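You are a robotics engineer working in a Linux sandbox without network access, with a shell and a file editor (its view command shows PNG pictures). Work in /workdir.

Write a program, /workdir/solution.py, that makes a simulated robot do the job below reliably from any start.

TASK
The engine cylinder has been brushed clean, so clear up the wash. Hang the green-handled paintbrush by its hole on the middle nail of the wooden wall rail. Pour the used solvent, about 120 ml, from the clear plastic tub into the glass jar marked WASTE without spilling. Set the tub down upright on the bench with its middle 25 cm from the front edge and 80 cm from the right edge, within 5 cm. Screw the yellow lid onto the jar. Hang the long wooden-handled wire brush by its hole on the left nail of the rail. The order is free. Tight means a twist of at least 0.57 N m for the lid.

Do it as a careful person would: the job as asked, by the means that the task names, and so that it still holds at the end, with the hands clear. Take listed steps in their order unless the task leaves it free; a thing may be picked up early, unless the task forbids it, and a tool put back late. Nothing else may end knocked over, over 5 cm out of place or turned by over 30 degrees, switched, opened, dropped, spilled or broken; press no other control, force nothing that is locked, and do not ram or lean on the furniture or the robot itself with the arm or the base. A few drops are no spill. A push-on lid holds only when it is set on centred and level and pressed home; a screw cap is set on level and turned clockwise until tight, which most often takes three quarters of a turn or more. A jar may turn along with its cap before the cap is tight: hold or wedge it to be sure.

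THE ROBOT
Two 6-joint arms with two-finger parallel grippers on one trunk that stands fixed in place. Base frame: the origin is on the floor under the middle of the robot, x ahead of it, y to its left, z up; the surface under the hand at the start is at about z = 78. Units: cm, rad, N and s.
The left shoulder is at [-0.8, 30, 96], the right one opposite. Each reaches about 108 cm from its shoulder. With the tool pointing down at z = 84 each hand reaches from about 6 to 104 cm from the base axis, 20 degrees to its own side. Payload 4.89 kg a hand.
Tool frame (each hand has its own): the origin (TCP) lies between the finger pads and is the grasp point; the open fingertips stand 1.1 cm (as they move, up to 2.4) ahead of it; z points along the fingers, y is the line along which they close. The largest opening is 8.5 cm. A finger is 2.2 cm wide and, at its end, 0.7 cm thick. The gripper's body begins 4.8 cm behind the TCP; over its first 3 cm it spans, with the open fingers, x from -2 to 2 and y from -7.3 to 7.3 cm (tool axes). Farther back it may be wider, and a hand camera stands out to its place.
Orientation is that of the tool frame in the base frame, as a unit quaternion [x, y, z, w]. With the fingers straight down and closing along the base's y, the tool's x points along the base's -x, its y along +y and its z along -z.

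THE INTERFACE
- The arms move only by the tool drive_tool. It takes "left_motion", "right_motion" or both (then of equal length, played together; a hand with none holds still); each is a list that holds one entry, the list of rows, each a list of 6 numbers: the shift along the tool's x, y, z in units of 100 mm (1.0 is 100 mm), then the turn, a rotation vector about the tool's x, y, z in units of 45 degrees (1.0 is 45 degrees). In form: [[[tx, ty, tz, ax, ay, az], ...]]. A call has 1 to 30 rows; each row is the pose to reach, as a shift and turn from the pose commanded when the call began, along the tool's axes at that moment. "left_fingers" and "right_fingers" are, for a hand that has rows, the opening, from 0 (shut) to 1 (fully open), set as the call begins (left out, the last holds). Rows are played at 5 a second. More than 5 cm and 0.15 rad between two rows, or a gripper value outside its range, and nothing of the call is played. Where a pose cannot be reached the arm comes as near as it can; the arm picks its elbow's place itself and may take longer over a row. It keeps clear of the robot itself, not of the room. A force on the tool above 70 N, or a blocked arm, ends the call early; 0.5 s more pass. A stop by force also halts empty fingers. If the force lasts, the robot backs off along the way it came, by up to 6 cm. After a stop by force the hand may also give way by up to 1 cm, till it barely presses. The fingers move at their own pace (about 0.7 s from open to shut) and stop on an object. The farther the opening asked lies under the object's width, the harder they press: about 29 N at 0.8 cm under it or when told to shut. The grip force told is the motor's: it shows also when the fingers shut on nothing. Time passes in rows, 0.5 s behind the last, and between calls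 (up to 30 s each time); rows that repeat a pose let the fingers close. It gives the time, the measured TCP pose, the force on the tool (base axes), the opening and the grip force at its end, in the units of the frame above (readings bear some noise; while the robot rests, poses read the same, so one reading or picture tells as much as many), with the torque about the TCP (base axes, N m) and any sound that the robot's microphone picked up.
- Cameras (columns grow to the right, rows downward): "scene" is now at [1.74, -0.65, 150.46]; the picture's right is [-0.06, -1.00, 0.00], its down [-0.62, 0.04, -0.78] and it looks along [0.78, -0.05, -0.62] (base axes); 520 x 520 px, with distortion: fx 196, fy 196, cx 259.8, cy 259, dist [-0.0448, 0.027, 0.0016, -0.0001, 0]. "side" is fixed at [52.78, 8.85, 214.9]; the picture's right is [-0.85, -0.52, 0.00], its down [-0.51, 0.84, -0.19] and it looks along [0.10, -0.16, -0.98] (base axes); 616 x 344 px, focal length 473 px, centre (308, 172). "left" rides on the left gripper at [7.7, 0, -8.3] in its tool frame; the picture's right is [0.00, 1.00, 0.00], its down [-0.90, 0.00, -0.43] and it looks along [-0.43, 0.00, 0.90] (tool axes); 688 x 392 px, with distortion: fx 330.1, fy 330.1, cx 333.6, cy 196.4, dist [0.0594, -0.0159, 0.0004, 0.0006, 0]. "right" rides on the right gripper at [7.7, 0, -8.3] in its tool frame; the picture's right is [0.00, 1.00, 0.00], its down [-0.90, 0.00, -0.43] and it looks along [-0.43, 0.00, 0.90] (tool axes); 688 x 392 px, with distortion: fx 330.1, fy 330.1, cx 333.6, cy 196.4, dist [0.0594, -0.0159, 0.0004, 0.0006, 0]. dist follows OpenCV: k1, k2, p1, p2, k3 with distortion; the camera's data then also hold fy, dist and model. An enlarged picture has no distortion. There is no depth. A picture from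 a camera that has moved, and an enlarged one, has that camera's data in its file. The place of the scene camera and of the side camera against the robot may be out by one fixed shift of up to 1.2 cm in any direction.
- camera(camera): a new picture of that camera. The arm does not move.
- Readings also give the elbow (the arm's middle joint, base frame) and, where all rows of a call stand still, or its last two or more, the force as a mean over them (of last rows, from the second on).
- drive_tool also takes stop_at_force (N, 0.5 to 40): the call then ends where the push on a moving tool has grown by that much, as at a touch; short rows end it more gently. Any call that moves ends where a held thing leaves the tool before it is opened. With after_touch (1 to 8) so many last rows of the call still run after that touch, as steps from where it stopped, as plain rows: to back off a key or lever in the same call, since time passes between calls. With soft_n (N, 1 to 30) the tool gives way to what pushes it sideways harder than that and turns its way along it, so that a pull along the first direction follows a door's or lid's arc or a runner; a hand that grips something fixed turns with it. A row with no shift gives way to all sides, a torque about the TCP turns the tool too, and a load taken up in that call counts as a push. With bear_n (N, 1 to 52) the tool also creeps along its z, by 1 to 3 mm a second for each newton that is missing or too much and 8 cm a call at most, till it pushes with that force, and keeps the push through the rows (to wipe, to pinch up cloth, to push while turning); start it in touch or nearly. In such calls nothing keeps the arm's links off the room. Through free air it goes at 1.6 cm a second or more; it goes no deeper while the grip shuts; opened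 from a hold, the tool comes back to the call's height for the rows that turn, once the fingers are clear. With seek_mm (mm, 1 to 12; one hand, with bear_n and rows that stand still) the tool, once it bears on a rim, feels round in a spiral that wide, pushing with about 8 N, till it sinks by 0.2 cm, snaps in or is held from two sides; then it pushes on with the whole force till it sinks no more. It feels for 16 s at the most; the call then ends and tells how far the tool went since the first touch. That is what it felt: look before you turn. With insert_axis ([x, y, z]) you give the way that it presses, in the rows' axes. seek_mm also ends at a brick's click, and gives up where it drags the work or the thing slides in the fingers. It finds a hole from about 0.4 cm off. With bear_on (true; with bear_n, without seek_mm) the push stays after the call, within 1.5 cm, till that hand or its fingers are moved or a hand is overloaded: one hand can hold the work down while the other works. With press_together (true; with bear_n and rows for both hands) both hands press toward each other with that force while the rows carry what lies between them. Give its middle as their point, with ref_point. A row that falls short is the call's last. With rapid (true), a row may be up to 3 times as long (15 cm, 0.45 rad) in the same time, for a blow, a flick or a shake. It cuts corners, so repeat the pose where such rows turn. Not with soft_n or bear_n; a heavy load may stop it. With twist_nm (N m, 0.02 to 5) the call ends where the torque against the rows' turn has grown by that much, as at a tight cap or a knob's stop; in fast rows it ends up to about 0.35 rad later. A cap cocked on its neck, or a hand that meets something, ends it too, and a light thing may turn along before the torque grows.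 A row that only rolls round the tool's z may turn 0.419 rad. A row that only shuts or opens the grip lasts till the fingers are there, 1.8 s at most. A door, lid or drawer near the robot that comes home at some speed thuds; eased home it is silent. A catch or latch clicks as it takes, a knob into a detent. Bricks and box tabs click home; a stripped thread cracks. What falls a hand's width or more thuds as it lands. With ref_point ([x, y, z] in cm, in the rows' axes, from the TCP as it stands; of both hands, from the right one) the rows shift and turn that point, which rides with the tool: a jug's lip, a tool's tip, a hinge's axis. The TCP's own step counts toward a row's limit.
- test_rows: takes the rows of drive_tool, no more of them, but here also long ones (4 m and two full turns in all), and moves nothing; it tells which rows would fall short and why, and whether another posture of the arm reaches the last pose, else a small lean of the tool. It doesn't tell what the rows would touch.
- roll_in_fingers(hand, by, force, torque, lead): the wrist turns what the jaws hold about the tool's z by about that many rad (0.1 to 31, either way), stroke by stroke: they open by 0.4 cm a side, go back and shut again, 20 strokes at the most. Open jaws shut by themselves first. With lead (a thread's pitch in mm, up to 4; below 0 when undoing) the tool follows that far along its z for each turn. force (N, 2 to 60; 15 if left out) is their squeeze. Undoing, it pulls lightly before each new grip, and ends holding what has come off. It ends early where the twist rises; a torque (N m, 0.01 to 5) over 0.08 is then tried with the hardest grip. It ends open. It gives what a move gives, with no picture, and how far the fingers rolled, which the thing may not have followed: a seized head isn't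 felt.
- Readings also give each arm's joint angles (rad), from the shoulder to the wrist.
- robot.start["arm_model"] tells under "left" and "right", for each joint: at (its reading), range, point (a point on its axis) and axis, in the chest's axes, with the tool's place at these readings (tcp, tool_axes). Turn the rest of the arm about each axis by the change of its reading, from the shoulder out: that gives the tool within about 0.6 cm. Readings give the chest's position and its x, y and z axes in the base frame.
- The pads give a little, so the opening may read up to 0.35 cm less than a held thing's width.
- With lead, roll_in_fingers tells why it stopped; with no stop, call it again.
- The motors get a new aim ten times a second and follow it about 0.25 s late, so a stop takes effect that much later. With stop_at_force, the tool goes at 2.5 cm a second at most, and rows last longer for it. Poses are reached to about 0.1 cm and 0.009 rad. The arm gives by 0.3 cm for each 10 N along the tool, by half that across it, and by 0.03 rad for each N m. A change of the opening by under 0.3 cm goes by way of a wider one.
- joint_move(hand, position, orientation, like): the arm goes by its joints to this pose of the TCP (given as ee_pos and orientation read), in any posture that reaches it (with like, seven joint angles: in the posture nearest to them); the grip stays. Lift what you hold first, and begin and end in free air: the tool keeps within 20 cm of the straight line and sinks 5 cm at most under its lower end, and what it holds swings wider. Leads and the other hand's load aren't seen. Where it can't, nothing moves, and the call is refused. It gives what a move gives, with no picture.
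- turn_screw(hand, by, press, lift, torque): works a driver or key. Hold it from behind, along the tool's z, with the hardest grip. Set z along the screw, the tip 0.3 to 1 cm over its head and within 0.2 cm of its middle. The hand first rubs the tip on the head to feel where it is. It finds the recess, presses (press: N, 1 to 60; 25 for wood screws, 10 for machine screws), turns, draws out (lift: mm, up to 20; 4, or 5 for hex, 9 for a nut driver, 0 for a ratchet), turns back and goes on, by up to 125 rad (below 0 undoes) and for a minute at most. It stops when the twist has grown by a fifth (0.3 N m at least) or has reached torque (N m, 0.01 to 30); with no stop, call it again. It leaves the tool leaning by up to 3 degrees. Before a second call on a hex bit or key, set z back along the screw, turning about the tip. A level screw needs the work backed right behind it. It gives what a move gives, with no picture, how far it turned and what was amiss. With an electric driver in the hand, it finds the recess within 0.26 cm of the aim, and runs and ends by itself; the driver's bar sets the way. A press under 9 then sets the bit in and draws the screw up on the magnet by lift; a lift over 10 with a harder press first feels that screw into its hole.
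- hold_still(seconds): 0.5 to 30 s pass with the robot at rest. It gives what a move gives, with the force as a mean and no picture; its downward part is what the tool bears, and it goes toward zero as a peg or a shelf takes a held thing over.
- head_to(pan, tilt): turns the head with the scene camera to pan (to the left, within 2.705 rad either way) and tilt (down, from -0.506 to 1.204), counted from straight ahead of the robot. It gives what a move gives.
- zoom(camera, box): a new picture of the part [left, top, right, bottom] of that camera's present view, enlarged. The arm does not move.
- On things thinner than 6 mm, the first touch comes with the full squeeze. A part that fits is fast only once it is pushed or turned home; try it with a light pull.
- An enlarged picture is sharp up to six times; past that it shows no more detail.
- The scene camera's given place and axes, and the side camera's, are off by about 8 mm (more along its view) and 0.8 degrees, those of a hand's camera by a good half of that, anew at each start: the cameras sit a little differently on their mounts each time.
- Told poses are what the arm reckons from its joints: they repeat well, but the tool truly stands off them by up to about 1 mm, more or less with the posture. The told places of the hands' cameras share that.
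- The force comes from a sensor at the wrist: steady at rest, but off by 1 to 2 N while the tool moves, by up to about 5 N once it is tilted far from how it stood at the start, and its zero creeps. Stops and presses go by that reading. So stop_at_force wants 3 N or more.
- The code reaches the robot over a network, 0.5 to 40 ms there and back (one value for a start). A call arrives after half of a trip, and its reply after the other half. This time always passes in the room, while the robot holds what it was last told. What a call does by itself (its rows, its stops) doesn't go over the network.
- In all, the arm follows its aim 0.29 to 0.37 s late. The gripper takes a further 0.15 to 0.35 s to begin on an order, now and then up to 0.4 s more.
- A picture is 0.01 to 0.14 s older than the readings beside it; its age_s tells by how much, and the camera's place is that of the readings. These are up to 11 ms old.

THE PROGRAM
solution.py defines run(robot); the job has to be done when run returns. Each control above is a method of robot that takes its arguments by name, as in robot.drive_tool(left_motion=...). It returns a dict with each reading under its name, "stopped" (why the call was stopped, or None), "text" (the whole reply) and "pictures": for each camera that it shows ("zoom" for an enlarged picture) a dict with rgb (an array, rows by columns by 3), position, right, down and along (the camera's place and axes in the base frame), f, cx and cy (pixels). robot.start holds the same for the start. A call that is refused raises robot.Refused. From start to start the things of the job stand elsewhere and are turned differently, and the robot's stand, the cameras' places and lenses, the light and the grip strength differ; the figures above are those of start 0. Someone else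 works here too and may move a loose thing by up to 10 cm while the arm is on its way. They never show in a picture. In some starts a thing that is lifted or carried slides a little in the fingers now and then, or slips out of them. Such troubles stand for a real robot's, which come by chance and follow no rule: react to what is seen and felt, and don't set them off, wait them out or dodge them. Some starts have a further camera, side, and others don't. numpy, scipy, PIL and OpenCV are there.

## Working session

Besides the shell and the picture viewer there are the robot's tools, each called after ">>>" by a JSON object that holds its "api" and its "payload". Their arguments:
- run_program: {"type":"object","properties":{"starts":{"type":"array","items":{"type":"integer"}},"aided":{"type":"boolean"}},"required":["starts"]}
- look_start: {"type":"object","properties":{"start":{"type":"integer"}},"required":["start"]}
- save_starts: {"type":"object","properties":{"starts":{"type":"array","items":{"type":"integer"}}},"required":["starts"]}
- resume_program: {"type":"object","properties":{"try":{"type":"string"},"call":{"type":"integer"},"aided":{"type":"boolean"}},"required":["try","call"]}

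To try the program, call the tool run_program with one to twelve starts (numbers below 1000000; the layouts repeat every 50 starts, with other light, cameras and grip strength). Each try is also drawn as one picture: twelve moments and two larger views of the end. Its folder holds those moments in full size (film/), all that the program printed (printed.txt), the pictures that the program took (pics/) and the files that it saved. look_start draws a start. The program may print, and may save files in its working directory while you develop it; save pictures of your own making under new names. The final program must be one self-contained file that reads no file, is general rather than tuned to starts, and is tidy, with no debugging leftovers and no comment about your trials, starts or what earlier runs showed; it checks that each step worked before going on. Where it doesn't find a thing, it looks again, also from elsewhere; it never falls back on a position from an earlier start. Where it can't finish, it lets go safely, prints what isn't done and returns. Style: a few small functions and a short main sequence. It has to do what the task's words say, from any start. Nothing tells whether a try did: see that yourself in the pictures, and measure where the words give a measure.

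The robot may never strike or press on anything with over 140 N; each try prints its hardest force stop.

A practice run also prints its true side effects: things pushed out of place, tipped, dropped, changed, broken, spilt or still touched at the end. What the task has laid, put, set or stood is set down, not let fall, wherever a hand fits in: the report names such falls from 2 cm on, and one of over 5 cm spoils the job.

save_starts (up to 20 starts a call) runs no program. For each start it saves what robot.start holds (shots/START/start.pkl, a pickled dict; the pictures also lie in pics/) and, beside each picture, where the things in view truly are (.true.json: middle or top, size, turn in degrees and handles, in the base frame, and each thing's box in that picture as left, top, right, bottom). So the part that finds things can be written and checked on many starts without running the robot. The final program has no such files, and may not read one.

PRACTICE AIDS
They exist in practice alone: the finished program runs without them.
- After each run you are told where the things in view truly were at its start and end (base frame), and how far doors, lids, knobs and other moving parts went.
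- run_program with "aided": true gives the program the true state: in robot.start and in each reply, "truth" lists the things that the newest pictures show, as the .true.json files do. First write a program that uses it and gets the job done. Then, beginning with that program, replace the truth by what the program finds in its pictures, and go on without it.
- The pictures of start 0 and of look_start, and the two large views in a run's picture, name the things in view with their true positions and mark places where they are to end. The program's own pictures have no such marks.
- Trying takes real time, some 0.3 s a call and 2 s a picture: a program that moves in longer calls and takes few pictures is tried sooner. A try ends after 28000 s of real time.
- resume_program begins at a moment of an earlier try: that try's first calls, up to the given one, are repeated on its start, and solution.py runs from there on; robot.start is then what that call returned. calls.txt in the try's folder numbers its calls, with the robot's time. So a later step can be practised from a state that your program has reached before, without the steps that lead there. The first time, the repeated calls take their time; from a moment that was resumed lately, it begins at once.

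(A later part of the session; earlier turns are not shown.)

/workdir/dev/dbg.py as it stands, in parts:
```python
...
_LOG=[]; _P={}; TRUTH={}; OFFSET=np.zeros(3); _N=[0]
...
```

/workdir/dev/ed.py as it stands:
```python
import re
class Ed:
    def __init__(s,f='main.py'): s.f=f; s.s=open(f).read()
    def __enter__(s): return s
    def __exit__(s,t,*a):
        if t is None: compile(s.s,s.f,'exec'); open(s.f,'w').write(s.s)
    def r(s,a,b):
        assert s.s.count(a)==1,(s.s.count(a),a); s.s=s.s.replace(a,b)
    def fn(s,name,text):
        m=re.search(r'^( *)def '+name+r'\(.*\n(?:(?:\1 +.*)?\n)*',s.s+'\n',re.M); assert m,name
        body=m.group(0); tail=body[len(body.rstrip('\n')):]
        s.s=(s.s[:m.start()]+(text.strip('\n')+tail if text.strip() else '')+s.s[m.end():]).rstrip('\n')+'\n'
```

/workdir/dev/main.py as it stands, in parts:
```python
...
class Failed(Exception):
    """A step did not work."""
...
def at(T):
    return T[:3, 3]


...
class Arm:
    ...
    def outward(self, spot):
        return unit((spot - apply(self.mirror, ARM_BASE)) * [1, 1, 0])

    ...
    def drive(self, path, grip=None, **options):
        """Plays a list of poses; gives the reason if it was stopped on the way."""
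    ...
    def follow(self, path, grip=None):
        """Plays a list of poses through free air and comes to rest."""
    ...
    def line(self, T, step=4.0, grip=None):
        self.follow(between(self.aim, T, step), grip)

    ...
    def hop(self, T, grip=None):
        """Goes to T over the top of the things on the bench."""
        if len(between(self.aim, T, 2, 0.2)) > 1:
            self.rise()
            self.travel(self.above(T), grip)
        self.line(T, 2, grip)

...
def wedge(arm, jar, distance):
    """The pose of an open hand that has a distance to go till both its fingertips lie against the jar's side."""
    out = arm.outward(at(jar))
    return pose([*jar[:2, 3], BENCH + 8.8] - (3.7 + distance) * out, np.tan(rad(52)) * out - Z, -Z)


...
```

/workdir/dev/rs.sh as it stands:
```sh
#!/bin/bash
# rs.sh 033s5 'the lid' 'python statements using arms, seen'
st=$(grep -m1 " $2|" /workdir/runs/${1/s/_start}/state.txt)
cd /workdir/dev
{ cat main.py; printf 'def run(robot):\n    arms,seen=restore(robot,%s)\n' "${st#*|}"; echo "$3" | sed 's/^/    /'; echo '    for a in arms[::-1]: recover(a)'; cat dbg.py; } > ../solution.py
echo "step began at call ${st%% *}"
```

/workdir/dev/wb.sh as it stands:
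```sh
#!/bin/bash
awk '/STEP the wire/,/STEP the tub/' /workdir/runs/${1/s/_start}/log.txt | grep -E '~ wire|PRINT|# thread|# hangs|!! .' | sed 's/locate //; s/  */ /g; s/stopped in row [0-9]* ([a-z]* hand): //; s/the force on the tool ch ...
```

```bash
cd /workdir/runs; d=$(ls -d 06*_start222 | tail -1); grep -E "other|tighten" $d/log.txt | sed "s/  */ /g; s/,//g; s/ t [0-9.]*//; s/!! stopped.*('other'/STOP (/; s/'other'//" | cut -c1-140
```

```text
[69] # tighten 4.72 [0.12 0.11 0.13 0.1 0.11 0.25 0.37 0.45 0.5 0.53 0.52 0.53 0.53 0.38]
[79] . r 5 [67.35 -4.38 104.0] F [0.8 -0.2 -0.3] Mz 0.02 gap 5.52 0.10 ( [58.06 2.63 86.82] [-4.0 0.9 -4.1])
[80] . r 7 [67.34 -4.38 95.93] F [1.1 -0.8 0.3] Mz 0.02 gap 5.52 0.10 ( [58.06 2.63 86.82] [-3.5 0.9 -4.6])
[81] . r 18 [67.39 -4.41 94.14] F [0.6 -0.7 1.1] Mz 0.00 gap 5.52 0.20 STOP ( [58.05 2.63 86.82] [-3.4 0.4 -4.0])
[82] . r 4 [67.39 -4.36 94.07] F [1.6 -1.2 13.0] Mz 0.01 gap 5.68 3.30 ( [58.04 2.63 86.84] [-3.3 0.2 -4.0])
[83] . r 4 [67.41 -4.33 94.02] F [0.0 -1.0 25.6] Mz 0.01 gap 5.76 7.90 ( [58.01 2.63 86.85] [-2.9 0.9 -4.4])
[84] . r 4 [67.4 -4.35 93.98] F [-1.6 -1.4 39.1] Mz 0.01 gap 5.89 14.00 ( [57.97 2.64 86.87] [-3.0 0.8 -3.8])
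[85] . r 3 [67.41 -4.38 93.92] F [-3.7 -1.2 49.0] Mz 0.00 gap 6.05 21.50 ( [57.95 2.64 86.88] [-3.3 1.0 -4.2])
[86] . r 2 [67.39 -4.38 93.86] F [-4.6 -2.4 51.4] Mz -0.02 gap 6.24 21.70 ( [57.95 2.64 86.88] [-3.3 0.8 -4.0])
[87] . r 2 [67.38 -4.4 93.83] F [-2.5 -3.0 54.0] Mz 0.00 gap 6.32 23.60 ( [57.95 2.64 86.89] [-3.0 0.5 -3.6])
[88] . r 1 [67.38 -4.41 93.81] F [-3.2 -2.7 56.1] Mz 0.00 gap 6.37 24.80 ( [57.94 2.64 86.89] [-3.3 0.2 -4.0])
[89] . l 9 [63.22 -1.23 86.83] F [-3.7 1.0 -3.9] Mz 0.17 gap 8.51 0.10 ( [67.39 -4.41 93.81] [-2.3 -2.4 55.2])
[90] . l 18 [64.56 -2.11 86.7] F [-2.3 1.9 -4.6] Mz 0.12 gap 8.51 1.00 STOP ( [67.51 -4.39 94.13] [-0.1 -0.8 7.9])
[91] . l 10 [65.13 -2.54 86.72] F [-7.7 6.8 -3.7] Mz 0.10 gap 8.56 0.90 ( [67.67 -4.55 94.15] [4.7 -4.5 7.5])
[92] . r 3 [67.69 -4.55 94.17] F [5.4 -5.1 8.5] Mz 0.11 gap 5.47 2.10 ( [65.31 -2.74 86.7] [-9.0 5.6 -3.6])
[93] . r 4 [67.85 -4.63 94.03] F [6.9 -4.8 19.1] Mz 0.07 gap 5.76 5.40 ( [65.55 -2.93 86.71] [-10.9 8.4 -3.7])
[94] . r 4 [67.86 -4.61 93.97] F [4.6 -5.9 32.5] Mz 0.06 gap 5.89 11.70 ( [65.57 -2.93 86.71] [-11.1 8.4 -4.4])
[95] . r 4 [67.91 -4.63 93.88] F [0.8 -6.3 43.8] Mz 0.07 gap 6.11 17.30 ( [65.6 -2.94 86.71] [-10.3 7.9 -5.3])
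[96] . r 2 [67.92 -4.64 93.91] F [2.2 -6.1 51.7] Mz 0.06 gap 6.00 20.30 ( [65.62 -2.96 86.72] [-10.3 10.3 -5.1])
[97] . r 1 [67.92 -4.65 93.84] F [1.2 -6.0 52.7] Mz 0.09 gap 6.24 22.40 ( [65.62 -2.97 86.72] [-10.4 10.0 -5.1])
[98] . r 1 [67.89 -4.69 93.8] F [0.3 -5.5 55.1] Mz 0.10 gap 6.32 24.90 ( [65.63 -2.97 86.72] [-9.7 10.5 -5.3])
[99] . r 1 [67.89 -4.82 92.41] F [3.6 -6.6 30.3] Mz 0.09 gap 8.80 15.90 ( [65.66 -2.98 86.72] [-10.9 8.3 -4.5])
[100] . r 4 [67.91 -4.86 91.34] F [3.4 -6.2 22.1] Mz 0.04 gap 8.80 4.40 ( [65.91 -3.13 86.72] [-8.9 9.0 -3.4])
[101] . r 4 [67.96 -4.87 90.46] F [4.3 -4.2 21.9] Mz 0.06 gap 8.80 0.00 ( [66.08 -3.32 86.72] [-9.1 7.8 -3.5])
[102] . r 4 [67.96 -4.85 90.02] F [5.6 -5.9 25.1] Mz 0.10 gap 8.80 0.10 ( [66.17 -3.36 86.71] [-9.5 10.0 -3.7])
[103] . r 4 [68.04 -4.9 89.5] F [2.8 -4.8 30.0] Mz 0.02 gap 8.80 0.00 ( [66.24 -3.42 86.72] [-9.7 7.4 -4.2])
[104] . r 4 [68.05 -4.91 89.49] F [2.5 -5.1 42.4] Mz 0.03 gap 8.80 0.00 ( [66.25 -3.43 86.72] [-9.4 7.3 -4.3])
[105] . r 3 [68.06 -4.91 89.48] F [0.6 -5.7 50.4] Mz 0.03 gap 8.80 0.10 ( [66.25 -3.43 86.72] [-8.4 7.2 -4.7])
[106] . r 2 [68.07 -4.91 89.48] F [0.4 -3.5 53.9] Mz 0.01 gap 8.80 0.00 ( [66.26 -3.43 86.72] [-8.3 6.7 -5.1])
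[107] . r 2 [68.08 -4.92 89.49] F [0.8 -3.8 53.8] Mz 0.55 gap 8.80 0.00 ( [66.29 -3.44 86.72] [-7.2 7.0 -5.5])
[108] . r 1 [68.08 -4.93 89.49] F [-1.0 -4.1 57.6] Mz 0.46 gap 8.80 0.00 ( [66.3 -3.44 86.7] [-7.0 6.7 -5.7])
[109] . r 2 [68.13 -4.93 89.49] F [0.9 -4.0 57.3] Mz 0.60 gap 8.80 0.00 ( [66.29 -3.45 86.71] [-7.3 6.0 -5.5])
[110] . r 2 [68.16 -4.96 89.5] F [2.6 -5.1 57.7] Mz 0.64 gap 8.80 0.00 ( [66.27 -3.49 86.73] [-7.8 6.1 -4.8])
[111] . r 2 [68.18 -4.95 89.5] F [3.0 -6.2 56.7] Mz 0.62 gap 8.80 0.00 ( [66.25 -3.51 86.74] [-7.7 5.0 -4.7])
[112] . r 2 [68.2 -4.95 89.5] F [3.6 -6.0 57.3] Mz 0.62 gap 8.80 0.10 ( [66.23 -3.52 86.75] [-8.4 5.3 -4.8])
[113] . r 2 [68.24 -4.96 89.45] F [4.0 -7.4 57.2] Mz 0.63 gap 8.80 0.10 ( [66.22 -3.52 86.75] [-8.4 5.7 -4.3])
[114] . r 1 [68.25 -4.97 89.45] F [4.0 -3.9 56.8] Mz 0.50 gap 8.80 0.00 ( [66.22 -3.52 86.75] [-8.2 5.7 -4.3])
[115] . r 2 [68.29 -5.01 89.45] F [6.0 -6.2 56.8] Mz 0.69 gap 8.80 0.00 ( [66.2 -3.54 86.76] [-8.6 5.3 -3.8])
[116] . r 1 [68.3 -5.03 89.47] F [3.3 -3.9 59.0] Mz 0.51 gap 8.80 0.10 ( [66.2 -3.54 86.76] [-9.3 4.7 -4.0])
[117] . r 2 [68.34 -5.06 89.47] F [6.4 -5.9 57.6] Mz 0.63 gap 8.80 0.20 ( [66.2 -3.53 86.77] [-8.8 4.7 -4.1])
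[118] . r 1 [68.34 -5.07 89.47] F [4.3 -3.5 58.3] Mz 0.48 gap 8.80 0.20 ( [66.2 -3.54 86.77] [-8.7 4.1 -4.4])
[119] . r 2 [68.38 -5.12 89.5] F [5.3 -4.3 58.4] Mz 0.63 gap 8.80 0.10 ( [66.19 -3.54 86.77] [-8.9 4.4 -3.7])
[120] . r 2 [68.39 -5.15 89.5] F [6.6 -5.6 58.0] Mz 0.72 gap 8.80 0.00 ( [66.17 -3.53 86.77] [-10.5 5.0 -3.9])
[121] . r 1 [68.39 -5.14 89.5] F [3.1 -6.1 58.7] Mz 0.56 gap 8.80 0.00 ( [66.17 -3.53 86.77] [-9.8 4.8 -4.5])
[122] . r 2 [68.41 -5.17 89.49] F [5.7 -6.9 60.1] Mz 0.69 gap 8.80 0.00 ( [66.16 -3.52 86.77] [-10.2 4.5 -4.3])
[123] . r 1 [68.43 -5.17 89.5] F [4.0 -5.6 59.0] Mz 0.54 gap 8.80 0.10 ( [66.16 -3.52 86.77] [-9.9 4.7 -4.9])
[124] . r 2 [68.44 -5.22 89.47] F [4.4 -4.9 58.4] Mz 0.61 gap 8.80 0.10 ( [66.16 -3.52 86.77] [-9.9 4.9 -4.4])
[125] . l 21 [61.44 -0.16 86.9] F [-3.1 0.7 -3.7] Mz 0.18 gap 8.51 0.10 ( [68.38 -5.19 89.49] [3.7 -4.5 58.0])
[126] . r 30 [67.25 -4.45 94.15] F [0.9 -0.8 -0.4] Mz 0.01 gap 6.24 0.10 STOP ( [61.54 -0.15 86.84] [-3.4 0.6 -3.9])
[127] . r 6 [67.35 -4.47 95.89] F [0.9 -0.1 -0.5] Mz -0.01 gap 5.47 0.10 ( [61.54 -0.15 86.84] [-3.3 1.1 -4.6])
[128] . r 4 [67.34 -4.47 95.89] F [0.8 -0.1 -0.1] Mz -0.01 gap 8.51 0.10 ( [61.54 -0.15 86.84] [-3.0 0.7 -4.5])
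[128] # tighten 0.48 [0.2 0.53 0.58 0.62 0.6 0.6 0.61 0.67 0.61 0.61 0.7 0.67 0.59]
[129] . l 11 [61.5 -0.19 104.1] F [-3.0 0.3 -4.2] Mz 0.19 gap 8.51 0.10 ( [67.35 -4.47 95.89] [1.0 -0.4 -0.9])
[130] . l 30 [41.98 57.89 122.23] F [0.0 -0.3 0.1] Mz 0.01 gap 8.51 0.10 ( [67.34 -4.46 95.89] [0.4 -0.3 -0.5])
[131] . l 5 [41.99 57.97 122.04] F [0.0 -0.8 0.2] Mz 0.02 gap 8.51 0.00 ( [67.34 -4.46 95.89] [0.9 -0.1 -0.6])
```

```bash
cd /workdir/dev; python3 - <<'E'
from ed import Ed
with Ed('dbg.py') as e:
    e.r("            return r\n        return f","                if TRUTH and 'lid' in TRUTH and TRUTH['lid']['centre'][2]>90 and r['right_wrist_force'][2]>15: _LOG[-1]+=f\" YAW jar {TRUTH['waste jar']['yaw']} lid {TRUTH['lid']['yaw']} {TRUTH['lid']['centre'][2]}\"\n            return r\n        return f")
E
./rs.sh 063s222 'the tub' "attempt('the lid',close_jar,arms,seen)"
```

```text
step began at call 346
```

>>> {"api": "resume_program", "payload": {"try": "063_start222", "call": 223, "aided": true}}

```text
start 222: the program ran to its end; ended at 751 s after 129 calls; force stops 0; side effects: none; picture: runs/066_start222/film.png
truly, at the start (base frame, cm): pale bristled brush middle [79.3, -22.4, 84.1], turned 54.0 degrees; middle nail top [99.5, -2.0, 130.4], turned -90.0 degrees; wash tub middle [84.7, -22.8, 80.7], turned -144.0 degrees; waste jar middle [67.5, -4.2, 84.9], turned 47.0 degrees; wash bench top [62.2, 0.0, 78.0], turned -90.0 degrees; wire brush middle [57.0, 34.3, 80.0], turned -28.0 degrees; left nail top [99.5, 9.0, 130.4], turned -90.0 degrees
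truly, at the end (base frame, cm): pale bristled brush middle [99.5, -2.1, 122.8], turned -171.0 degrees; middle nail top [99.5, -2.0, 130.4], turned -90.0 degrees; wash tub middle [46.6, 0.3, 80.7], turned -180.0 degrees; waste jar middle [68.4, -4.8, 84.9], turned 25.0 degrees; wash bench top [62.2, 0.0, 78.0], turned -90.0 degrees; wire brush middle [100.0, 9.1, 117.7], turned 176.0 degrees; left nail top [99.5, 9.0, 130.4], turned -90.0 degrees; vice jaw middle [21.9, -69.0, 85.0], slid to 0.0 (shut 0.0, open 8.0); parts scale tare button middle [49.9, 64.5, 79.9], slid to -0.0 (shut 0.0, open 0.2)
truly, parts that move: parts scale tare button slides from 0 (shut) to 2 (open) mm: -0 at the start, -0 to -0 on the way, -0 at the end; vice jaw slides from 0 (shut) to 80 (open) mm: 0 at the start, 0 to 0 on the way, 0 at the end
```

```bash
cd /workdir/runs; d=$(ls -d 06*_start222 | tail -1); grep -E "YAW|tighten" $d/log.txt | sed "s/  */ /g; s/,//g; s/ t [0-9.]* \[[^]]*\]//; s/!! stopped.*('other'/STOP (/; s/('other'.*)//; s/gap [0-9.]* [0-9.]*//" | tail -n +20 | cut -c1-140
```

```text
[36] . r 2 F [3.9 0.8 28.4] Mz 0.11  YAW jar 44.0 lid 125.0 91.5
[37] . r 2 F [5.4 0.9 29.0] Mz 0.09  YAW jar 44.0 lid 114.0 91.5
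[38] . r 2 F [8.1 -1.2 28.2] Mz 0.10  YAW jar 44.0 lid 102.0 91.5
[39] . r 1 F [4.3 -1.4 28.4] Mz 0.07  YAW jar 44.0 lid 102.0 91.5
[40] . r 2 F [4.6 -3.0 28.3] Mz 0.10  YAW jar 44.0 lid 91.0 91.5
[41] . r 2 F [4.6 -2.3 28.6] Mz 0.11  YAW jar 44.0 lid 80.0 91.5
[42] . r 2 F [5.2 -5.4 28.9] Mz 0.10  YAW jar 44.0 lid 68.0 91.5
[43] . r 2 F [3.1 -5.3 28.9] Mz 0.09  YAW jar 44.0 lid 57.0 91.4
[44] . r 2 F [1.8 -4.9 29.2] Mz 0.08  YAW jar 43.0 lid 45.0 91.4
[45] . r 2 F [-0.4 -3.7 29.4] Mz 0.28  YAW jar 43.0 lid 34.0 91.4
[46] . r 4 F [-1.8 -4.5 39.6] Mz 0.25  YAW jar 42.0 lid 34.0 91.4
[47] . r 3 F [-2.1 -4.5 48.8] Mz 0.25  YAW jar 42.0 lid 34.0 91.4
[48] . r 2 F [-2.2 -3.8 51.8] Mz 0.23  YAW jar 42.0 lid 34.0 91.4
[49] . r 1 F [-0.1 -2.1 46.6] Mz 0.18  YAW jar 42.0 lid 34.0 91.4
[50] . r 2 F [-4.9 -3.1 34.6] Mz 0.02  YAW jar 42.0 lid 34.0 91.4
[51] . r 4 F [-1.8 -3.2 22.8] Mz 0.03  YAW jar 42.0 lid 34.0 91.4
[52] . r 4 F [-2.8 -1.1 22.4] Mz 0.02  YAW jar 42.0 lid 34.0 91.4
[53] . r 4 F [-3.9 -1.6 25.4] Mz -0.01  YAW jar 42.0 lid 34.0 91.4
[54] . r 4 F [-3.6 -2.1 36.9] Mz 0.01  YAW jar 42.0 lid 34.0 91.4
[55] . r 3 F [-2.6 -3.2 44.9] Mz 0.02  YAW jar 42.0 lid 34.0 91.4
[56] . r 2 F [-1.2 -1.7 50.7] Mz 0.00  YAW jar 42.0 lid 34.0 91.4
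[57] . r 2 F [-2.2 -2.3 55.0] Mz 0.00  YAW jar 42.0 lid 34.0 91.4
[58] . r 1 F [-2.5 -2.4 57.4] Mz 0.00  YAW jar 42.0 lid 34.0 91.4
[59] . r 2 F [-2.8 -2.2 56.4] Mz 0.32  YAW jar 42.0 lid 32.0 91.4
[60] . r 2 F [-2.6 0.8 56.9] Mz 0.39  YAW jar 41.0 lid 30.0 91.4
[61] . r 2 F [1.1 0.8 55.9] Mz 0.42  YAW jar 39.0 lid 28.0 91.4
[62] . r 1 F [-2.2 0.5 58.5] Mz 0.36  YAW jar 39.0 lid 28.0 91.4
[63] . r 2 F [0.8 1.7 58.2] Mz 0.43  YAW jar 37.0 lid 26.0 91.4
[64] . r 2 F [-0.8 0.3 59.4] Mz 0.43  YAW jar 35.0 lid 24.0 91.4
[65] . r 2 F [-0.2 -2.5 58.6] Mz 0.39  YAW jar 33.0 lid 21.0 91.4
[66] . r 2 F [1.0 1.0 58.6] Mz 0.43  YAW jar 31.0 lid 19.0 91.4
[67] . r 2 F [2.0 1.6 58.9] Mz 0.40  YAW jar 28.0 lid 17.0 91.4
[70] # tighten 4.72 [0.1 0.11 0.1 0.09 0.08 0.28 0.32 0.39 0.42 0.43 0.43 0.39 0.43 0.4 ]
[84] . r 4 F [0.3 -0.8 26.3] Mz 0.00   YAW jar 28.0 lid 16.0 91.4
[85] . r 4 F [-1.0 -1.5 36.7] Mz 0.00   YAW jar 28.0 lid 16.0 91.4
[86] . r 3 F [-2.3 -2.7 47.6] Mz 0.00   YAW jar 28.0 lid 16.0 91.4
[87] . r 2 F [-4.4 -2.0 52.7] Mz -0.02   YAW jar 28.0 lid 16.0 91.4
[88] . r 1 F [-2.1 -2.8 53.8] Mz 0.00   YAW jar 28.0 lid 16.0 91.4
[89] . r 1 F [-2.1 -2.2 54.9] Mz 0.00   YAW jar 28.0 lid 16.0 91.4
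[90] . r 1 F [0.7 -0.9 32.7] Mz 0.01   YAW jar 28.0 lid 16.0 91.4
[91] . r 4 F [-1.1 -1.3 45.9] Mz -0.02   YAW jar 28.0 lid 16.0 91.4
[92] . r 2 F [-2.3 -2.1 52.0] Mz -0.05   YAW jar 28.0 lid 16.0 91.4
[93] . r 1 F [-0.5 -2.0 53.9] Mz -0.03   YAW jar 28.0 lid 16.0 91.4
[94] . r 1 F [-0.7 -1.9 55.8] Mz -0.02   YAW jar 28.0 lid 16.0 91.4
[95] . l 9 F [-3.3 1.1 -3.5] Mz 0.14   YAW jar 28.0 lid 16.0 91.4
[97] . l 10 F [-9.1 6.3 -5.2] Mz 0.18   YAW jar 28.0 lid 16.0 91.4
[98] . r 3 F [5.0 -5.0 25.2] Mz 0.05   YAW jar 28.0 lid 16.0 91.4
[99] . r 4 F [1.4 -6.3 39.7] Mz 0.10   YAW jar 28.0 lid 16.0 91.4
[101] . r 4 F [5.6 -5.0 16.9] Mz 0.06   YAW jar 28.0 lid 16.0 91.4
[102] . r 4 F [3.8 -3.1 17.0] Mz 0.00   YAW jar 28.0 lid 16.0 91.4
[103] . r 4 F [4.6 -4.1 24.1] Mz 0.08   YAW jar 28.0 lid 16.0 91.4
[104] . r 4 F [3.2 -5.0 24.6] Mz 0.05   YAW jar 28.0 lid 16.0 91.4
[105] . r 4 F [3.4 -7.6 36.4] Mz 0.08   YAW jar 28.0 lid 16.0 91.4
[106] . r 3 F [2.7 -5.9 45.2] Mz 0.08   YAW jar 28.0 lid 16.0 91.4
[107] . r 2 F [-0.1 -5.9 51.2] Mz 0.06   YAW jar 28.0 lid 16.0 91.4
[108] . r 1 F [-1.1 -6.5 54.9] Mz 0.07   YAW jar 28.0 lid 16.0 91.4
[109] . r 1 F [-0.9 -3.5 56.6] Mz 0.06   YAW jar 28.0 lid 16.0 91.4
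[110] . r 2 F [2.9 -2.9 57.6] Mz 0.45   YAW jar 27.0 lid 15.0 91.4
[111] . r 2 F [3.3 -3.0 56.7] Mz 0.52   YAW jar 27.0 lid 13.0 91.4
[112] . r 2 F [3.9 -3.5 57.2] Mz 0.58   YAW jar 27.0 lid 11.0 91.4
[113] . r 2 F [4.8 -4.0 57.0] Mz 0.65   YAW jar 27.0 lid 9.0 91.4
[114] . r 2 F [4.2 -4.2 57.4] Mz 0.64   YAW jar 27.0 lid 9.0 91.4
[115] . r 2 F [7.5 -6.3 56.3] Mz 0.66   YAW jar 27.0 lid 7.0 91.4
[116] . r 1 F [3.4 -3.9 58.6] Mz 0.51   YAW jar 27.0 lid 7.0 91.4
[117] . r 2 F [3.4 -7.1 58.7] Mz 0.68   YAW jar 27.0 lid 7.0 91.4
[118] . r 1 F [4.1 -4.0 59.0] Mz 0.55   YAW jar 27.0 lid 7.0 91.4
[119] . r 2 F [3.9 -4.8 58.8] Mz 0.65   YAW jar 27.0 lid 7.0 91.4
[120] . r 2 F [7.2 -6.7 58.4] Mz 0.67   YAW jar 27.0 lid 7.0 91.4
[121] . l 20 F [-3.1 0.7 -4.2] Mz 0.16   YAW jar 26.0 lid 6.0 91.4
[124] # tighten 0.36 [0.2 0.43 0.5 0.56 0.63 0.62 0.64 0.66 0.63 0.65]
```

```bash
cd /workdir/dev; python3 - <<'E'
from ed import Ed
with Ed() as e:
    e.r("    arm.hop(start, 5.5)\n","    arm.hop(start, 4 if helper else 5.5)\n")
E
./rs.sh 063s222 'the tub' "attempt('the lid',close_jar,arms,seen)"
cat > y.sh <<'E'
cd /workdir/runs; d=$(ls -d [01]*_start$1 | tail -1); grep -E "\. r 2 .*YAW|tighten" $d/log.txt | sed "s/  */ /g; s/,//g; s/ t [0-9.]* \[[^]]*\]//; s/!! stopped.*('other'/STOP (/; s/('other'.*)//" | tail -n ${2:-24} | cut -c1-140
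E
chmod +x y.sh
```

```text
step began at call 346
```

>>> {"api": "resume_program", "payload": {"try": "063_start222", "call": 223, "aided": true}}

```text
start 222: the program ran to its end; ended at 740 s after 119 calls; force stops 0; side effects: none; picture: runs/067_start222/film.png
truly, at the start (base frame, cm): pale bristled brush middle [79.3, -22.4, 84.1], turned 54.0 degrees; middle nail top [99.5, -2.0, 130.4], turned -90.0 degrees; wash tub middle [84.7, -22.8, 80.7], turned -144.0 degrees; waste jar middle [67.5, -4.2, 84.9], turned 47.0 degrees; wash bench top [62.2, 0.0, 78.0], turned -90.0 degrees; wire brush middle [57.0, 34.3, 80.0], turned -28.0 degrees; left nail top [99.5, 9.0, 130.4], turned -90.0 degrees
truly, at the end (base frame, cm): pale bristled brush middle [99.5, -2.1, 122.8], turned -171.0 degrees; middle nail top [99.5, -2.0, 130.4], turned -90.0 degrees; wash tub middle [46.6, 0.3, 80.7], turned -180.0 degrees; waste jar middle [68.8, -5.7, 84.9], turned 27.0 degrees; wash bench top [62.2, 0.0, 78.0], turned -90.0 degrees; wire brush middle [100.0, 9.1, 117.7], turned 176.0 degrees; left nail top [99.5, 9.0, 130.4], turned -90.0 degrees; vice jaw middle [21.9, -69.0, 85.0], slid to 0.0 (shut 0.0, open 8.0); parts scale tare button middle [49.9, 64.5, 79.9], slid to -0.0 (shut 0.0, open 0.2)
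truly, parts that move: parts scale tare button slides from 0 (shut) to 2 (open) mm: -0 at the start, -0 to -0 on the way, -0 at the end; vice jaw slides from 0 (shut) to 80 (open) mm: 0 at the start, 0 to 0 on the way, 0 at the end
```

```bash
cd /workdir/dev; ./y.sh 222; grep -n -m2 'lid on the jar' ../runs/061_start216/log.txt ../runs/063_start226/log.txt | cut -c1-100
```

```text
[47] . r 2 F [-4.5 -3.2 53.0] Mz 0.20 gap 6.16 23.10 YAW jar 42.0 lid 34.0 91.4
[50] . r 2 F [-2.8 -1.9 29.2] Mz 0.02 gap 8.80 13.20 YAW jar 42.0 lid 34.0 91.4
[56] . r 2 F [-4.0 -1.8 51.4] Mz 0.01 gap 8.80 0.10 YAW jar 42.0 lid 34.0 91.4
[57] . r 2 F [-5.1 -1.5 55.7] Mz 0.02 gap 8.80 0.00 YAW jar 42.0 lid 34.0 91.4
[59] . r 2 F [-2.1 -1.5 57.1] Mz 0.37 gap 8.80 0.00 YAW jar 42.0 lid 32.0 91.4
[60] . r 2 F [-1.0 -0.7 56.8] Mz 0.42 gap 8.80 0.00 YAW jar 41.0 lid 30.0 91.4
[61] . r 2 F [-1.1 1.7 56.5] Mz 0.40 gap 8.80 0.10 YAW jar 39.0 lid 28.0 91.4
[62] . r 2 F [1.3 1.9 56.5] Mz 0.40 gap 8.80 0.10 YAW jar 37.0 lid 25.0 91.4
[63] . r 2 F [0.9 -1.3 57.2] Mz 0.40 gap 8.80 0.10 YAW jar 35.0 lid 23.0 91.4
[64] . r 2 F [1.1 -1.4 57.0] Mz 0.42 gap 8.80 0.10 YAW jar 32.0 lid 21.0 91.4
[65] . r 2 F [1.5 -0.5 56.9] Mz 0.44 gap 8.80 0.10 YAW jar 30.0 lid 19.0 91.4
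[68] # tighten 4.68 [0.09 0.1 0.1 0.11 0.09 0.08 0.25 0.37 0.42 0.4 0.4 0.4 0.42 0.44]
[85] . r 2 F [-3.0 -2.4 51.5] Mz 0.01 gap 4.56 15.20  YAW jar 29.0 lid 18.0 91.4
[95] . r 2 F [0.2 -6.6 51.3] Mz 0.06 gap 4.40 13.90  YAW jar 27.0 lid 16.0 91.4
[96] . r 2 F [-0.1 -5.4 53.4] Mz 0.08 gap 4.45 15.20  YAW jar 27.0 lid 16.0 91.4
[98] . r 2 F [-1.1 -5.9 57.5] Mz 0.43 gap 4.51 17.10  YAW jar 27.0 lid 14.0 91.4
[99] . r 2 F [-0.5 -8.3 55.5] Mz 0.49 gap 4.51 16.40  YAW jar 27.0 lid 12.0 91.4
[101] . r 2 F [1.2 -6.7 57.1] Mz 0.57 gap 4.51 17.30  YAW jar 27.0 lid 10.0 91.4
[102] . r 2 F [1.3 -7.4 56.0] Mz 0.65 gap 4.64 17.70  YAW jar 27.0 lid 8.0 91.4
[103] . r 2 F [1.5 -6.1 55.3] Mz 0.56 gap 4.64 17.60  YAW jar 27.0 lid 7.0 91.4
[105] . r 2 F [0.2 -4.6 57.5] Mz 0.60 gap 4.64 18.60  YAW jar 27.0 lid 6.0 91.4
[106] . r 2 F [-0.7 -2.8 55.5] Mz 0.53 gap 4.77 19.70  YAW jar 27.0 lid 6.0 91.4
[108] . r 2 F [2.8 -1.5 55.4] Mz 0.44 gap 4.88 21.30  YAW jar 27.0 lid 6.0 91.4
[114] # tighten 0.36 [0.2 0.41 0.47 0.55 0.63 0.54 0.58 0.51 0.42 0.02]
../runs/061_start216/log.txt:256:[252] locate lid on the jar 13 c 0.84 ok [ 43.92 -44.5   92.4 ] err
../runs/061_start216/log.txt:316:[311] locate lid on the jar 13 c 0.88 ok [ 43.86 -44.37  92.4 ] err
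../runs/063_start226/log.txt:228:[223] locate lid on the jar 13 c 0.83 ok [ 63.54 -28.05  92.4 ] err
../runs/063_start226/log.txt:287:[281] locate lid on the jar 13 c 0.87 ok [ 63.98 -28.11  92.4 ] err
```

```bash
cd /workdir/dev; python3 - <<'E'
from ed import Ed
with Ed() as e:
    e.r("    arm.hop(start, 4 if helper else 5.5)\n","    arm.hop(start, 5.5)\n")
    e.r("""        steady(helper, lid)
        arm.follow([arm.aim])
""","""        steady(helper, lid)
""")
    e.fn("steady",'''
def steady(arm, jar):
    """Wedges the jar between the open fingers and keeps pushing; a tilted hand reads some push even in free air."""
    arm.line(wedge(arm, jar, 0.4), 0.6)
    out = arm.outward(at(jar))
    idle = float(np.clip(-arm.force @ out, -6, 6))
    arm.drive([arm.aim] * 12, bear_n=idle + 10, bear_on=True, insert_axis=list(out @ arm.aim[:3, :3]))
    if -arm.force @ out < idle + 4:
        raise Failed("the fingers did not meet the jar")
''')
E
./rs.sh 063s222 'the tub' "attempt('the lid',close_jar,arms,seen)"
```

```text
step began at call 346
```

>>> {"api": "resume_program", "payload": {"try": "063_start222", "call": 223, "aided": true}}

```text
start 222: the program ran to its end; ended at 736 s after 116 calls; force stops 0; side effects: none; picture: runs/068_start222/film.png
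truly, at the start (base frame, cm): pale bristled brush middle [79.3, -22.4, 84.1], turned 54.0 degrees; middle nail top [99.5, -2.0, 130.4], turned -90.0 degrees; wash tub middle [84.7, -22.8, 80.7], turned -144.0 degrees; waste jar middle [67.5, -4.2, 84.9], turned 47.0 degrees; wash bench top [62.2, 0.0, 78.0], turned -90.0 degrees; wire brush middle [57.0, 34.3, 80.0], turned -28.0 degrees; left nail top [99.5, 9.0, 130.4], turned -90.0 degrees
truly, at the end (base frame, cm): pale bristled brush middle [99.5, -2.1, 122.8], turned -171.0 degrees; middle nail top [99.5, -2.0, 130.4], turned -90.0 degrees; wash tub middle [46.6, 0.3, 80.7], turned -180.0 degrees; waste jar middle [67.7, -4.6, 84.9], turned 29.0 degrees; wash bench top [62.2, 0.0, 78.0], turned -90.0 degrees; wire brush middle [100.0, 9.1, 117.7], turned 176.0 degrees; left nail top [99.5, 9.0, 130.4], turned -90.0 degrees; parts scale tare button middle [49.9, 64.5, 79.9], slid to -0.0 (shut 0.0, open 0.2); vice jaw middle [21.9, -69.0, 85.0], slid to 0.0 (shut 0.0, open 8.0)
truly, parts that move: parts scale tare button slides from 0 (shut) to 2 (open) mm: -0 at the start, -0 to -0 on the way, -0 at the end; vice jaw slides from 0 (shut) to 80 (open) mm: 0 at the start, 0 to 0 on the way, 0 at the end
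```

```bash
cd /workdir/runs; d=$(ls -d 06*_start222 | tail -1); grep -E "other|tighten" $d/log.txt | sed "s/  */ /g; s/,//g; s/ t [0-9.]*//; s/!! .*('other'/STOP (/; s/'other'//" | tail -n +10 | cut -c1-150; cd ../dev; ./rs.sh 061s216 'the tub' "attempt('the lid',close_jar,arms,seen)"
```

```text
[87] . r 1 [67.4 -4.57 93.84] F [-3.8 -3.8 54.6] Mz 0.00 gap 6.27 23.50 ( [57.97 2.56 86.9] [-3.4 0.4 -3.9]) YAW jar 32.0 lid 16.0 91.4
[88] . r 1 [67.4 -4.59 93.82] F [-3.5 -3.4 55.6] Mz 0.00 gap 6.32 24.90 ( [57.97 2.56 86.9] [-2.8 0.5 -3.7]) YAW jar 32.0 lid 16.0 91.4
[89] . r 1 [67.4 -4.63 92.48] F [0.1 -2.5 31.9] Mz 0.00 gap 8.80 16.80 ( [58.02 2.56 86.86] [-3.3 0.6 -3.5]) YAW jar 32.0 lid 16.0 91.4
[90] . r 4 [67.38 -4.66 92.43] F [0.5 -4.6 43.9] Mz 0.03 gap 8.80 16.50 ( [58.0 2.56 86.88] [-3.3 0.7 -3.6]) YAW jar 32.0 lid 16.0 91.4
[91] . r 2 [67.36 -4.7 92.4] F [-1.5 -4.8 51.2] Mz 0.04 gap 8.80 16.50 ( [57.99 2.56 86.89] [-2.8 0.7 -3.5]) YAW jar 32.0 lid 16.0 91.4
[92] . r 2 [67.34 -4.82 92.32] F [-2.3 -5.0 54.6] Mz 0.03 gap 8.80 15.20 ( [57.98 2.56 86.9] [-2.7 0.8 -3.9]) YAW jar 32.0 lid 16.0 91.4
[93] . r 1 [67.35 -4.83 91.36] F [-0.4 -4.5 34.8] Mz 0.02 gap 8.80 3.90 ( [58.01 2.55 86.87] [-3.2 1.1 -4.3]) YAW jar 32.0 lid 16.0 91.4
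[94] . r 4 [67.25 -4.85 90.17] F [0.3 -4.6 27.1] Mz 0.05 gap 8.80 0.00 ( [58.03 2.55 86.85] [-3.0 0.8 -4.1]) YAW jar 32.0 lid 16.0 91.4
[95] . r 4 [67.27 -4.8 89.58] F [0.9 -1.9 28.7] Mz 0.03 gap 8.80 0.10 ( [58.03 2.56 86.86] [-3.4 0.8 -3.9]) YAW jar 32.0 lid 16.0 91.4
[96] . l 15 [64.09 -2.03 86.84] F [-2.8 2.0 -4.4] Mz 0.20 gap 8.51 1.20 ( [67.27 -4.78 89.55] [0.6 -2.0 28.4]) YAW jar 32.0 lid 16.0 91.4
[97] . l 12 [64.72 -2.32 86.88] F [-8.2 9.1 -4.0] Mz 0.42 gap 8.56 1.00 ( [67.35 -4.9 89.55] [2.6 -4.7 28.0]) YAW jar 31.0 lid 15.0 91.4
[98] . r 4 [67.37 -4.9 89.53] F [0.1 -6.2 40.7] Mz -0.06 gap 8.80 0.00 ( [64.74 -2.34 86.88] [-8.2 9.5 -4.6]) YAW jar 31.0 lid 15.0 91.4
[99] . r 3 [67.39 -4.9 89.53] F [-1.7 -6.8 50.6] Mz -0.04 gap 8.80 0.00 ( [64.75 -2.34 86.88] [-7.9 9.5 -4.8]) YAW jar 31.0 lid 15.0 91.4
[100] . r 2 [67.4 -4.91 89.52] F [-2.6 -4.7 55.1] Mz -0.05 gap 8.80 0.10 ( [64.75 -2.35 86.88] [-7.9 9.5 -5.1]) YAW jar 31.0 lid 15.0 91.4
[101] . r 1 [67.42 -4.92 89.5] F [0.2 -5.5 56.9] Mz -0.07 gap 8.80 0.00 ( [64.77 -2.36 86.88] [-8.1 10.6 -4.8]) YAW jar 31.0 lid 15.0 91.4
[102] . r 2 [67.43 -4.95 89.5] F [1.3 -5.1 55.9] Mz 0.58 gap 8.80 0.10 ( [64.83 -2.38 86.88] [-7.1 10.7 -4.3]) YAW jar 31.0 lid 14.0 91.4
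[103] . r 1 [67.43 -4.95 89.5] F [1.7 -5.1 57.9] Mz 0.50 gap 8.80 0.00 ( [64.84 -2.38 86.88] [-7.3 10.9 -4.4]) YAW jar 31.0 lid 14.0 91.4
[104] . r 2 [67.43 -4.95 89.49] F [1.5 -4.1 56.6] Mz 0.66 gap 8.80 0.00 ( [64.85 -2.39 86.88] [-6.9 10.7 -4.4]) YAW jar 31.0 lid 12.0 91.4
[105] . r 2 [67.42 -4.95 89.49] F [-0.3 -5.4 57.9] Mz 0.76 gap 8.80 0.10 ( [64.87 -2.39 86.88] [-6.5 10.6 -3.9]) YAW jar 30.0 lid 10.0 91.4
[106] . r 2 [67.44 -4.97 89.49] F [1.6 -5.8 57.8] Mz 0.82 gap 8.80 0.10 ( [64.88 -2.4 86.89] [-7.3 10.6 -4.1]) YAW jar 30.0 lid 8.0 91.4
[107] . l 19 [60.63 0.58 86.8] F [-3.2 0.5 -4.1] Mz 0.20 gap 8.51 0.00 ( [67.42 -4.94 89.48] [-0.5 -4.4 58.4]) YAW jar 29.0 lid 7.0 91.4
[108] . r 30 [67.25 -4.64 94.21] F [1.6 -1.0 2.5] Mz 0.00 gap 5.28 0.10 STOP ( [60.73 0.56 86.73] [-3.7 1.0 -3.9])
[109] . r 6 [67.35 -4.57 95.7] F [0.7 -0.7 -0.2] Mz -0.02 gap 5.52 0.10 ( [60.74 0.57 86.72] [-3.2 0.8 -3.5])
[110] . r 4 [67.35 -4.57 95.7] F [0.4 -0.6 -0.8] Mz 0.00 gap 8.51 0.10 ( [60.74 0.57 86.72] [-3.2 0.9 -4.0])
[110] # tighten 0.16 [0.2 0.57 0.65 0.75 0.81]
[111] . l 11 [60.63 0.57 104.02] F [-2.8 0.5 -4.1] Mz 0.16 gap 8.51 0.10 ( [67.35 -4.57 95.7] [1.1 0.1 -0.4])
[112] . l 30 [41.77 57.88 122.0] F [0.2 -0.7 -0.2] Mz 0.03 gap 8.51 0.00 ( [67.35 -4.57 95.7] [0.9 -0.2 -0.6])
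[113] . l 5 [42.01 57.99 121.97] F [0.2 -0.5 0.1] Mz 0.02 gap 8.51 0.10 ( [67.35 -4.57 95.7] [1.1 -0.2 -0.4])
step began at call 356
```

>>> {"api": "resume_program", "payload": {"try": "061_start216", "call": 251, "aided": true}}

```text
start 216: the program ran to its end; ended at 756 s after 100 calls; force stops 0; side effects: none; picture: runs/069_start216/film.png
truly, at the start (base frame, cm): pale bristled brush middle [79.3, -27.4, 84.1], turned 54.0 degrees; middle nail top [99.5, -7.0, 130.4], turned -90.0 degrees; wash tub middle [84.7, -27.8, 80.7], turned -144.0 degrees; waste jar middle [44.2, -44.6, 84.9], turned 175.0 degrees; wash bench top [62.2, -5.0, 78.0], turned -90.0 degrees; wire brush middle [47.9, 14.2, 80.0], turned 25.0 degrees; left nail top [99.5, 4.0, 130.4], turned -90.0 degrees
truly, at the end (base frame, cm): pale bristled brush middle [99.6, -7.1, 122.8], turned -166.0 degrees; middle nail top [99.5, -7.0, 130.4], turned -90.0 degrees; wash tub middle [46.8, -4.8, 80.7], turned 180.0 degrees; waste jar middle [44.4, -44.8, 84.9], turned 165.0 degrees; wash bench top [62.2, -5.0, 78.0], turned -90.0 degrees; wire brush middle [100.2, 4.1, 117.7], turned 177.0 degrees; left nail top [99.5, 4.0, 130.4], turned -90.0 degrees; lid middle [44.4, -44.8, 91.4], turned 17.0 degrees; parts scale tare button middle [49.9, 59.5, 79.9], slid to -0.0 (shut 0.0, open 0.2)
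truly, parts that move: parts scale tare button slides from 0 (shut) to 2 (open) mm: -0 at the start, -0 to -0 on the way, -0 at the end; vice jaw slides from 0 (shut) to 80 (open) mm: 0 at the start, 0 to 0 on the way, 0 at the end; top spares chest drawer slides from 0 (shut) to 315 (open) mm: 0 at the start, 0 to 0 on the way, 0 at the end; vice screw bar turns from 0 (shut) to 200 (open) degrees: 0 at the start, 0 to 0 on the way, 0 at the end
```

```bash
cd /workdir/dev; ./y.sh 216 22
```

```text
[37] . r 2 F [0.5 -1.3 27.1] Mz 0.11 gap 5.91 9.40 YAW jar 174.0 lid 94.0 91.5
[38] . r 2 F [-0.5 -1.7 27.1] Mz 0.12 gap 5.91 10.40 YAW jar 174.0 lid 83.0 91.5
[39] . r 2 F [-2.5 -1.0 27.3] Mz 0.10 gap 5.96 10.80 YAW jar 174.0 lid 72.0 91.5
[40] . r 2 F [-2.1 -1.1 27.1] Mz 0.09 gap 5.96 9.80 YAW jar 174.0 lid 60.0 91.4
[41] . r 2 F [-2.3 -0.9 27.3] Mz 0.10 gap 5.96 10.30 YAW jar 174.0 lid 49.0 91.4
[42] . r 2 F [-2.7 -1.1 27.4] Mz 0.36 gap 5.96 10.50 YAW jar 174.0 lid 38.0 91.4
[48] . r 2 F [-6.5 -0.3 58.2] Mz 0.39 gap 8.81 8.90 YAW jar 174.0 lid 36.0 91.4
[49] . r 2 F [-5.6 -0.7 55.4] Mz 0.53 gap 8.81 9.30 YAW jar 174.0 lid 34.0 91.4
[50] . r 2 F [-5.5 -0.9 56.3] Mz 0.59 gap 8.81 8.90 YAW jar 173.0 lid 32.0 91.4
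[51] . r 2 F [-5.8 -0.7 55.2] Mz 0.62 gap 8.81 8.70 YAW jar 173.0 lid 30.0 91.4
[52] . r 2 F [-6.9 -0.5 52.5] Mz 0.59 gap 8.81 7.80 YAW jar 173.0 lid 29.0 91.4
[54] . r 2 F [-8.4 2.4 54.2] Mz 0.54 gap 8.81 6.70 YAW jar 173.0 lid 29.0 91.4
[57] . r 2 F [-10.2 2.2 56.3] Mz 0.49 gap 8.81 4.50 YAW jar 172.0 lid 28.0 91.4
[60] . r 2 F [-10.4 1.3 50.7] Mz 0.09 gap 8.81 1.20 YAW jar 172.0 lid 28.0 91.4
[63] # tighten 4.72 [0.12 0.13 0.11 0.1 0.11 0.37 0.4 0.54 0.6 0.63 0.6 0.55 0.5 0.1 ]
[82] . r 2 F [-5.0 0.3 53.5] Mz 0.00 gap 8.81 11.30  YAW jar 172.0 lid 28.0 91.4
[86] . r 2 F [-1.1 -2.0 57.4] Mz 0.40 gap 8.81 10.90  YAW jar 170.0 lid 26.0 91.4
[87] . r 2 F [-2.2 -4.4 57.5] Mz 0.64 gap 8.81 10.80  YAW jar 169.0 lid 25.0 91.4
[88] . r 2 F [-2.4 -4.4 56.7] Mz 0.63 gap 8.81 10.60  YAW jar 167.0 lid 22.0 91.4
[89] . r 2 F [-2.3 -5.3 56.8] Mz 0.74 gap 8.81 10.30  YAW jar 166.0 lid 21.0 91.4
[90] . r 2 F [-2.6 -5.0 57.2] Mz 0.79 gap 8.81 10.80  YAW jar 166.0 lid 19.0 91.4
[94] # tighten 0.20 [0.2 0.42 0.66 0.65 0.76 0.81]
```

```bash
cd /workdir/dev; cp main.py main_v10.py; cat main.py dbg.py > ../solution.py; awk 'length>120' main.py
cat > tw.sh <<'E'
#!/bin/bash
for d in /workdir/runs/$1_start*; do echo -n "${d##*start}:"; grep '# tighten' $d/log.txt | sed 's/.*\[//; s/\]//' | awk '{m=0; for(i=1;i<=NF;i++) if($i>m) m=$i; printf " %s", m}'; echo -n '; '; done; echo
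E
chmod +x tw.sh
```

```text
(no output)
```

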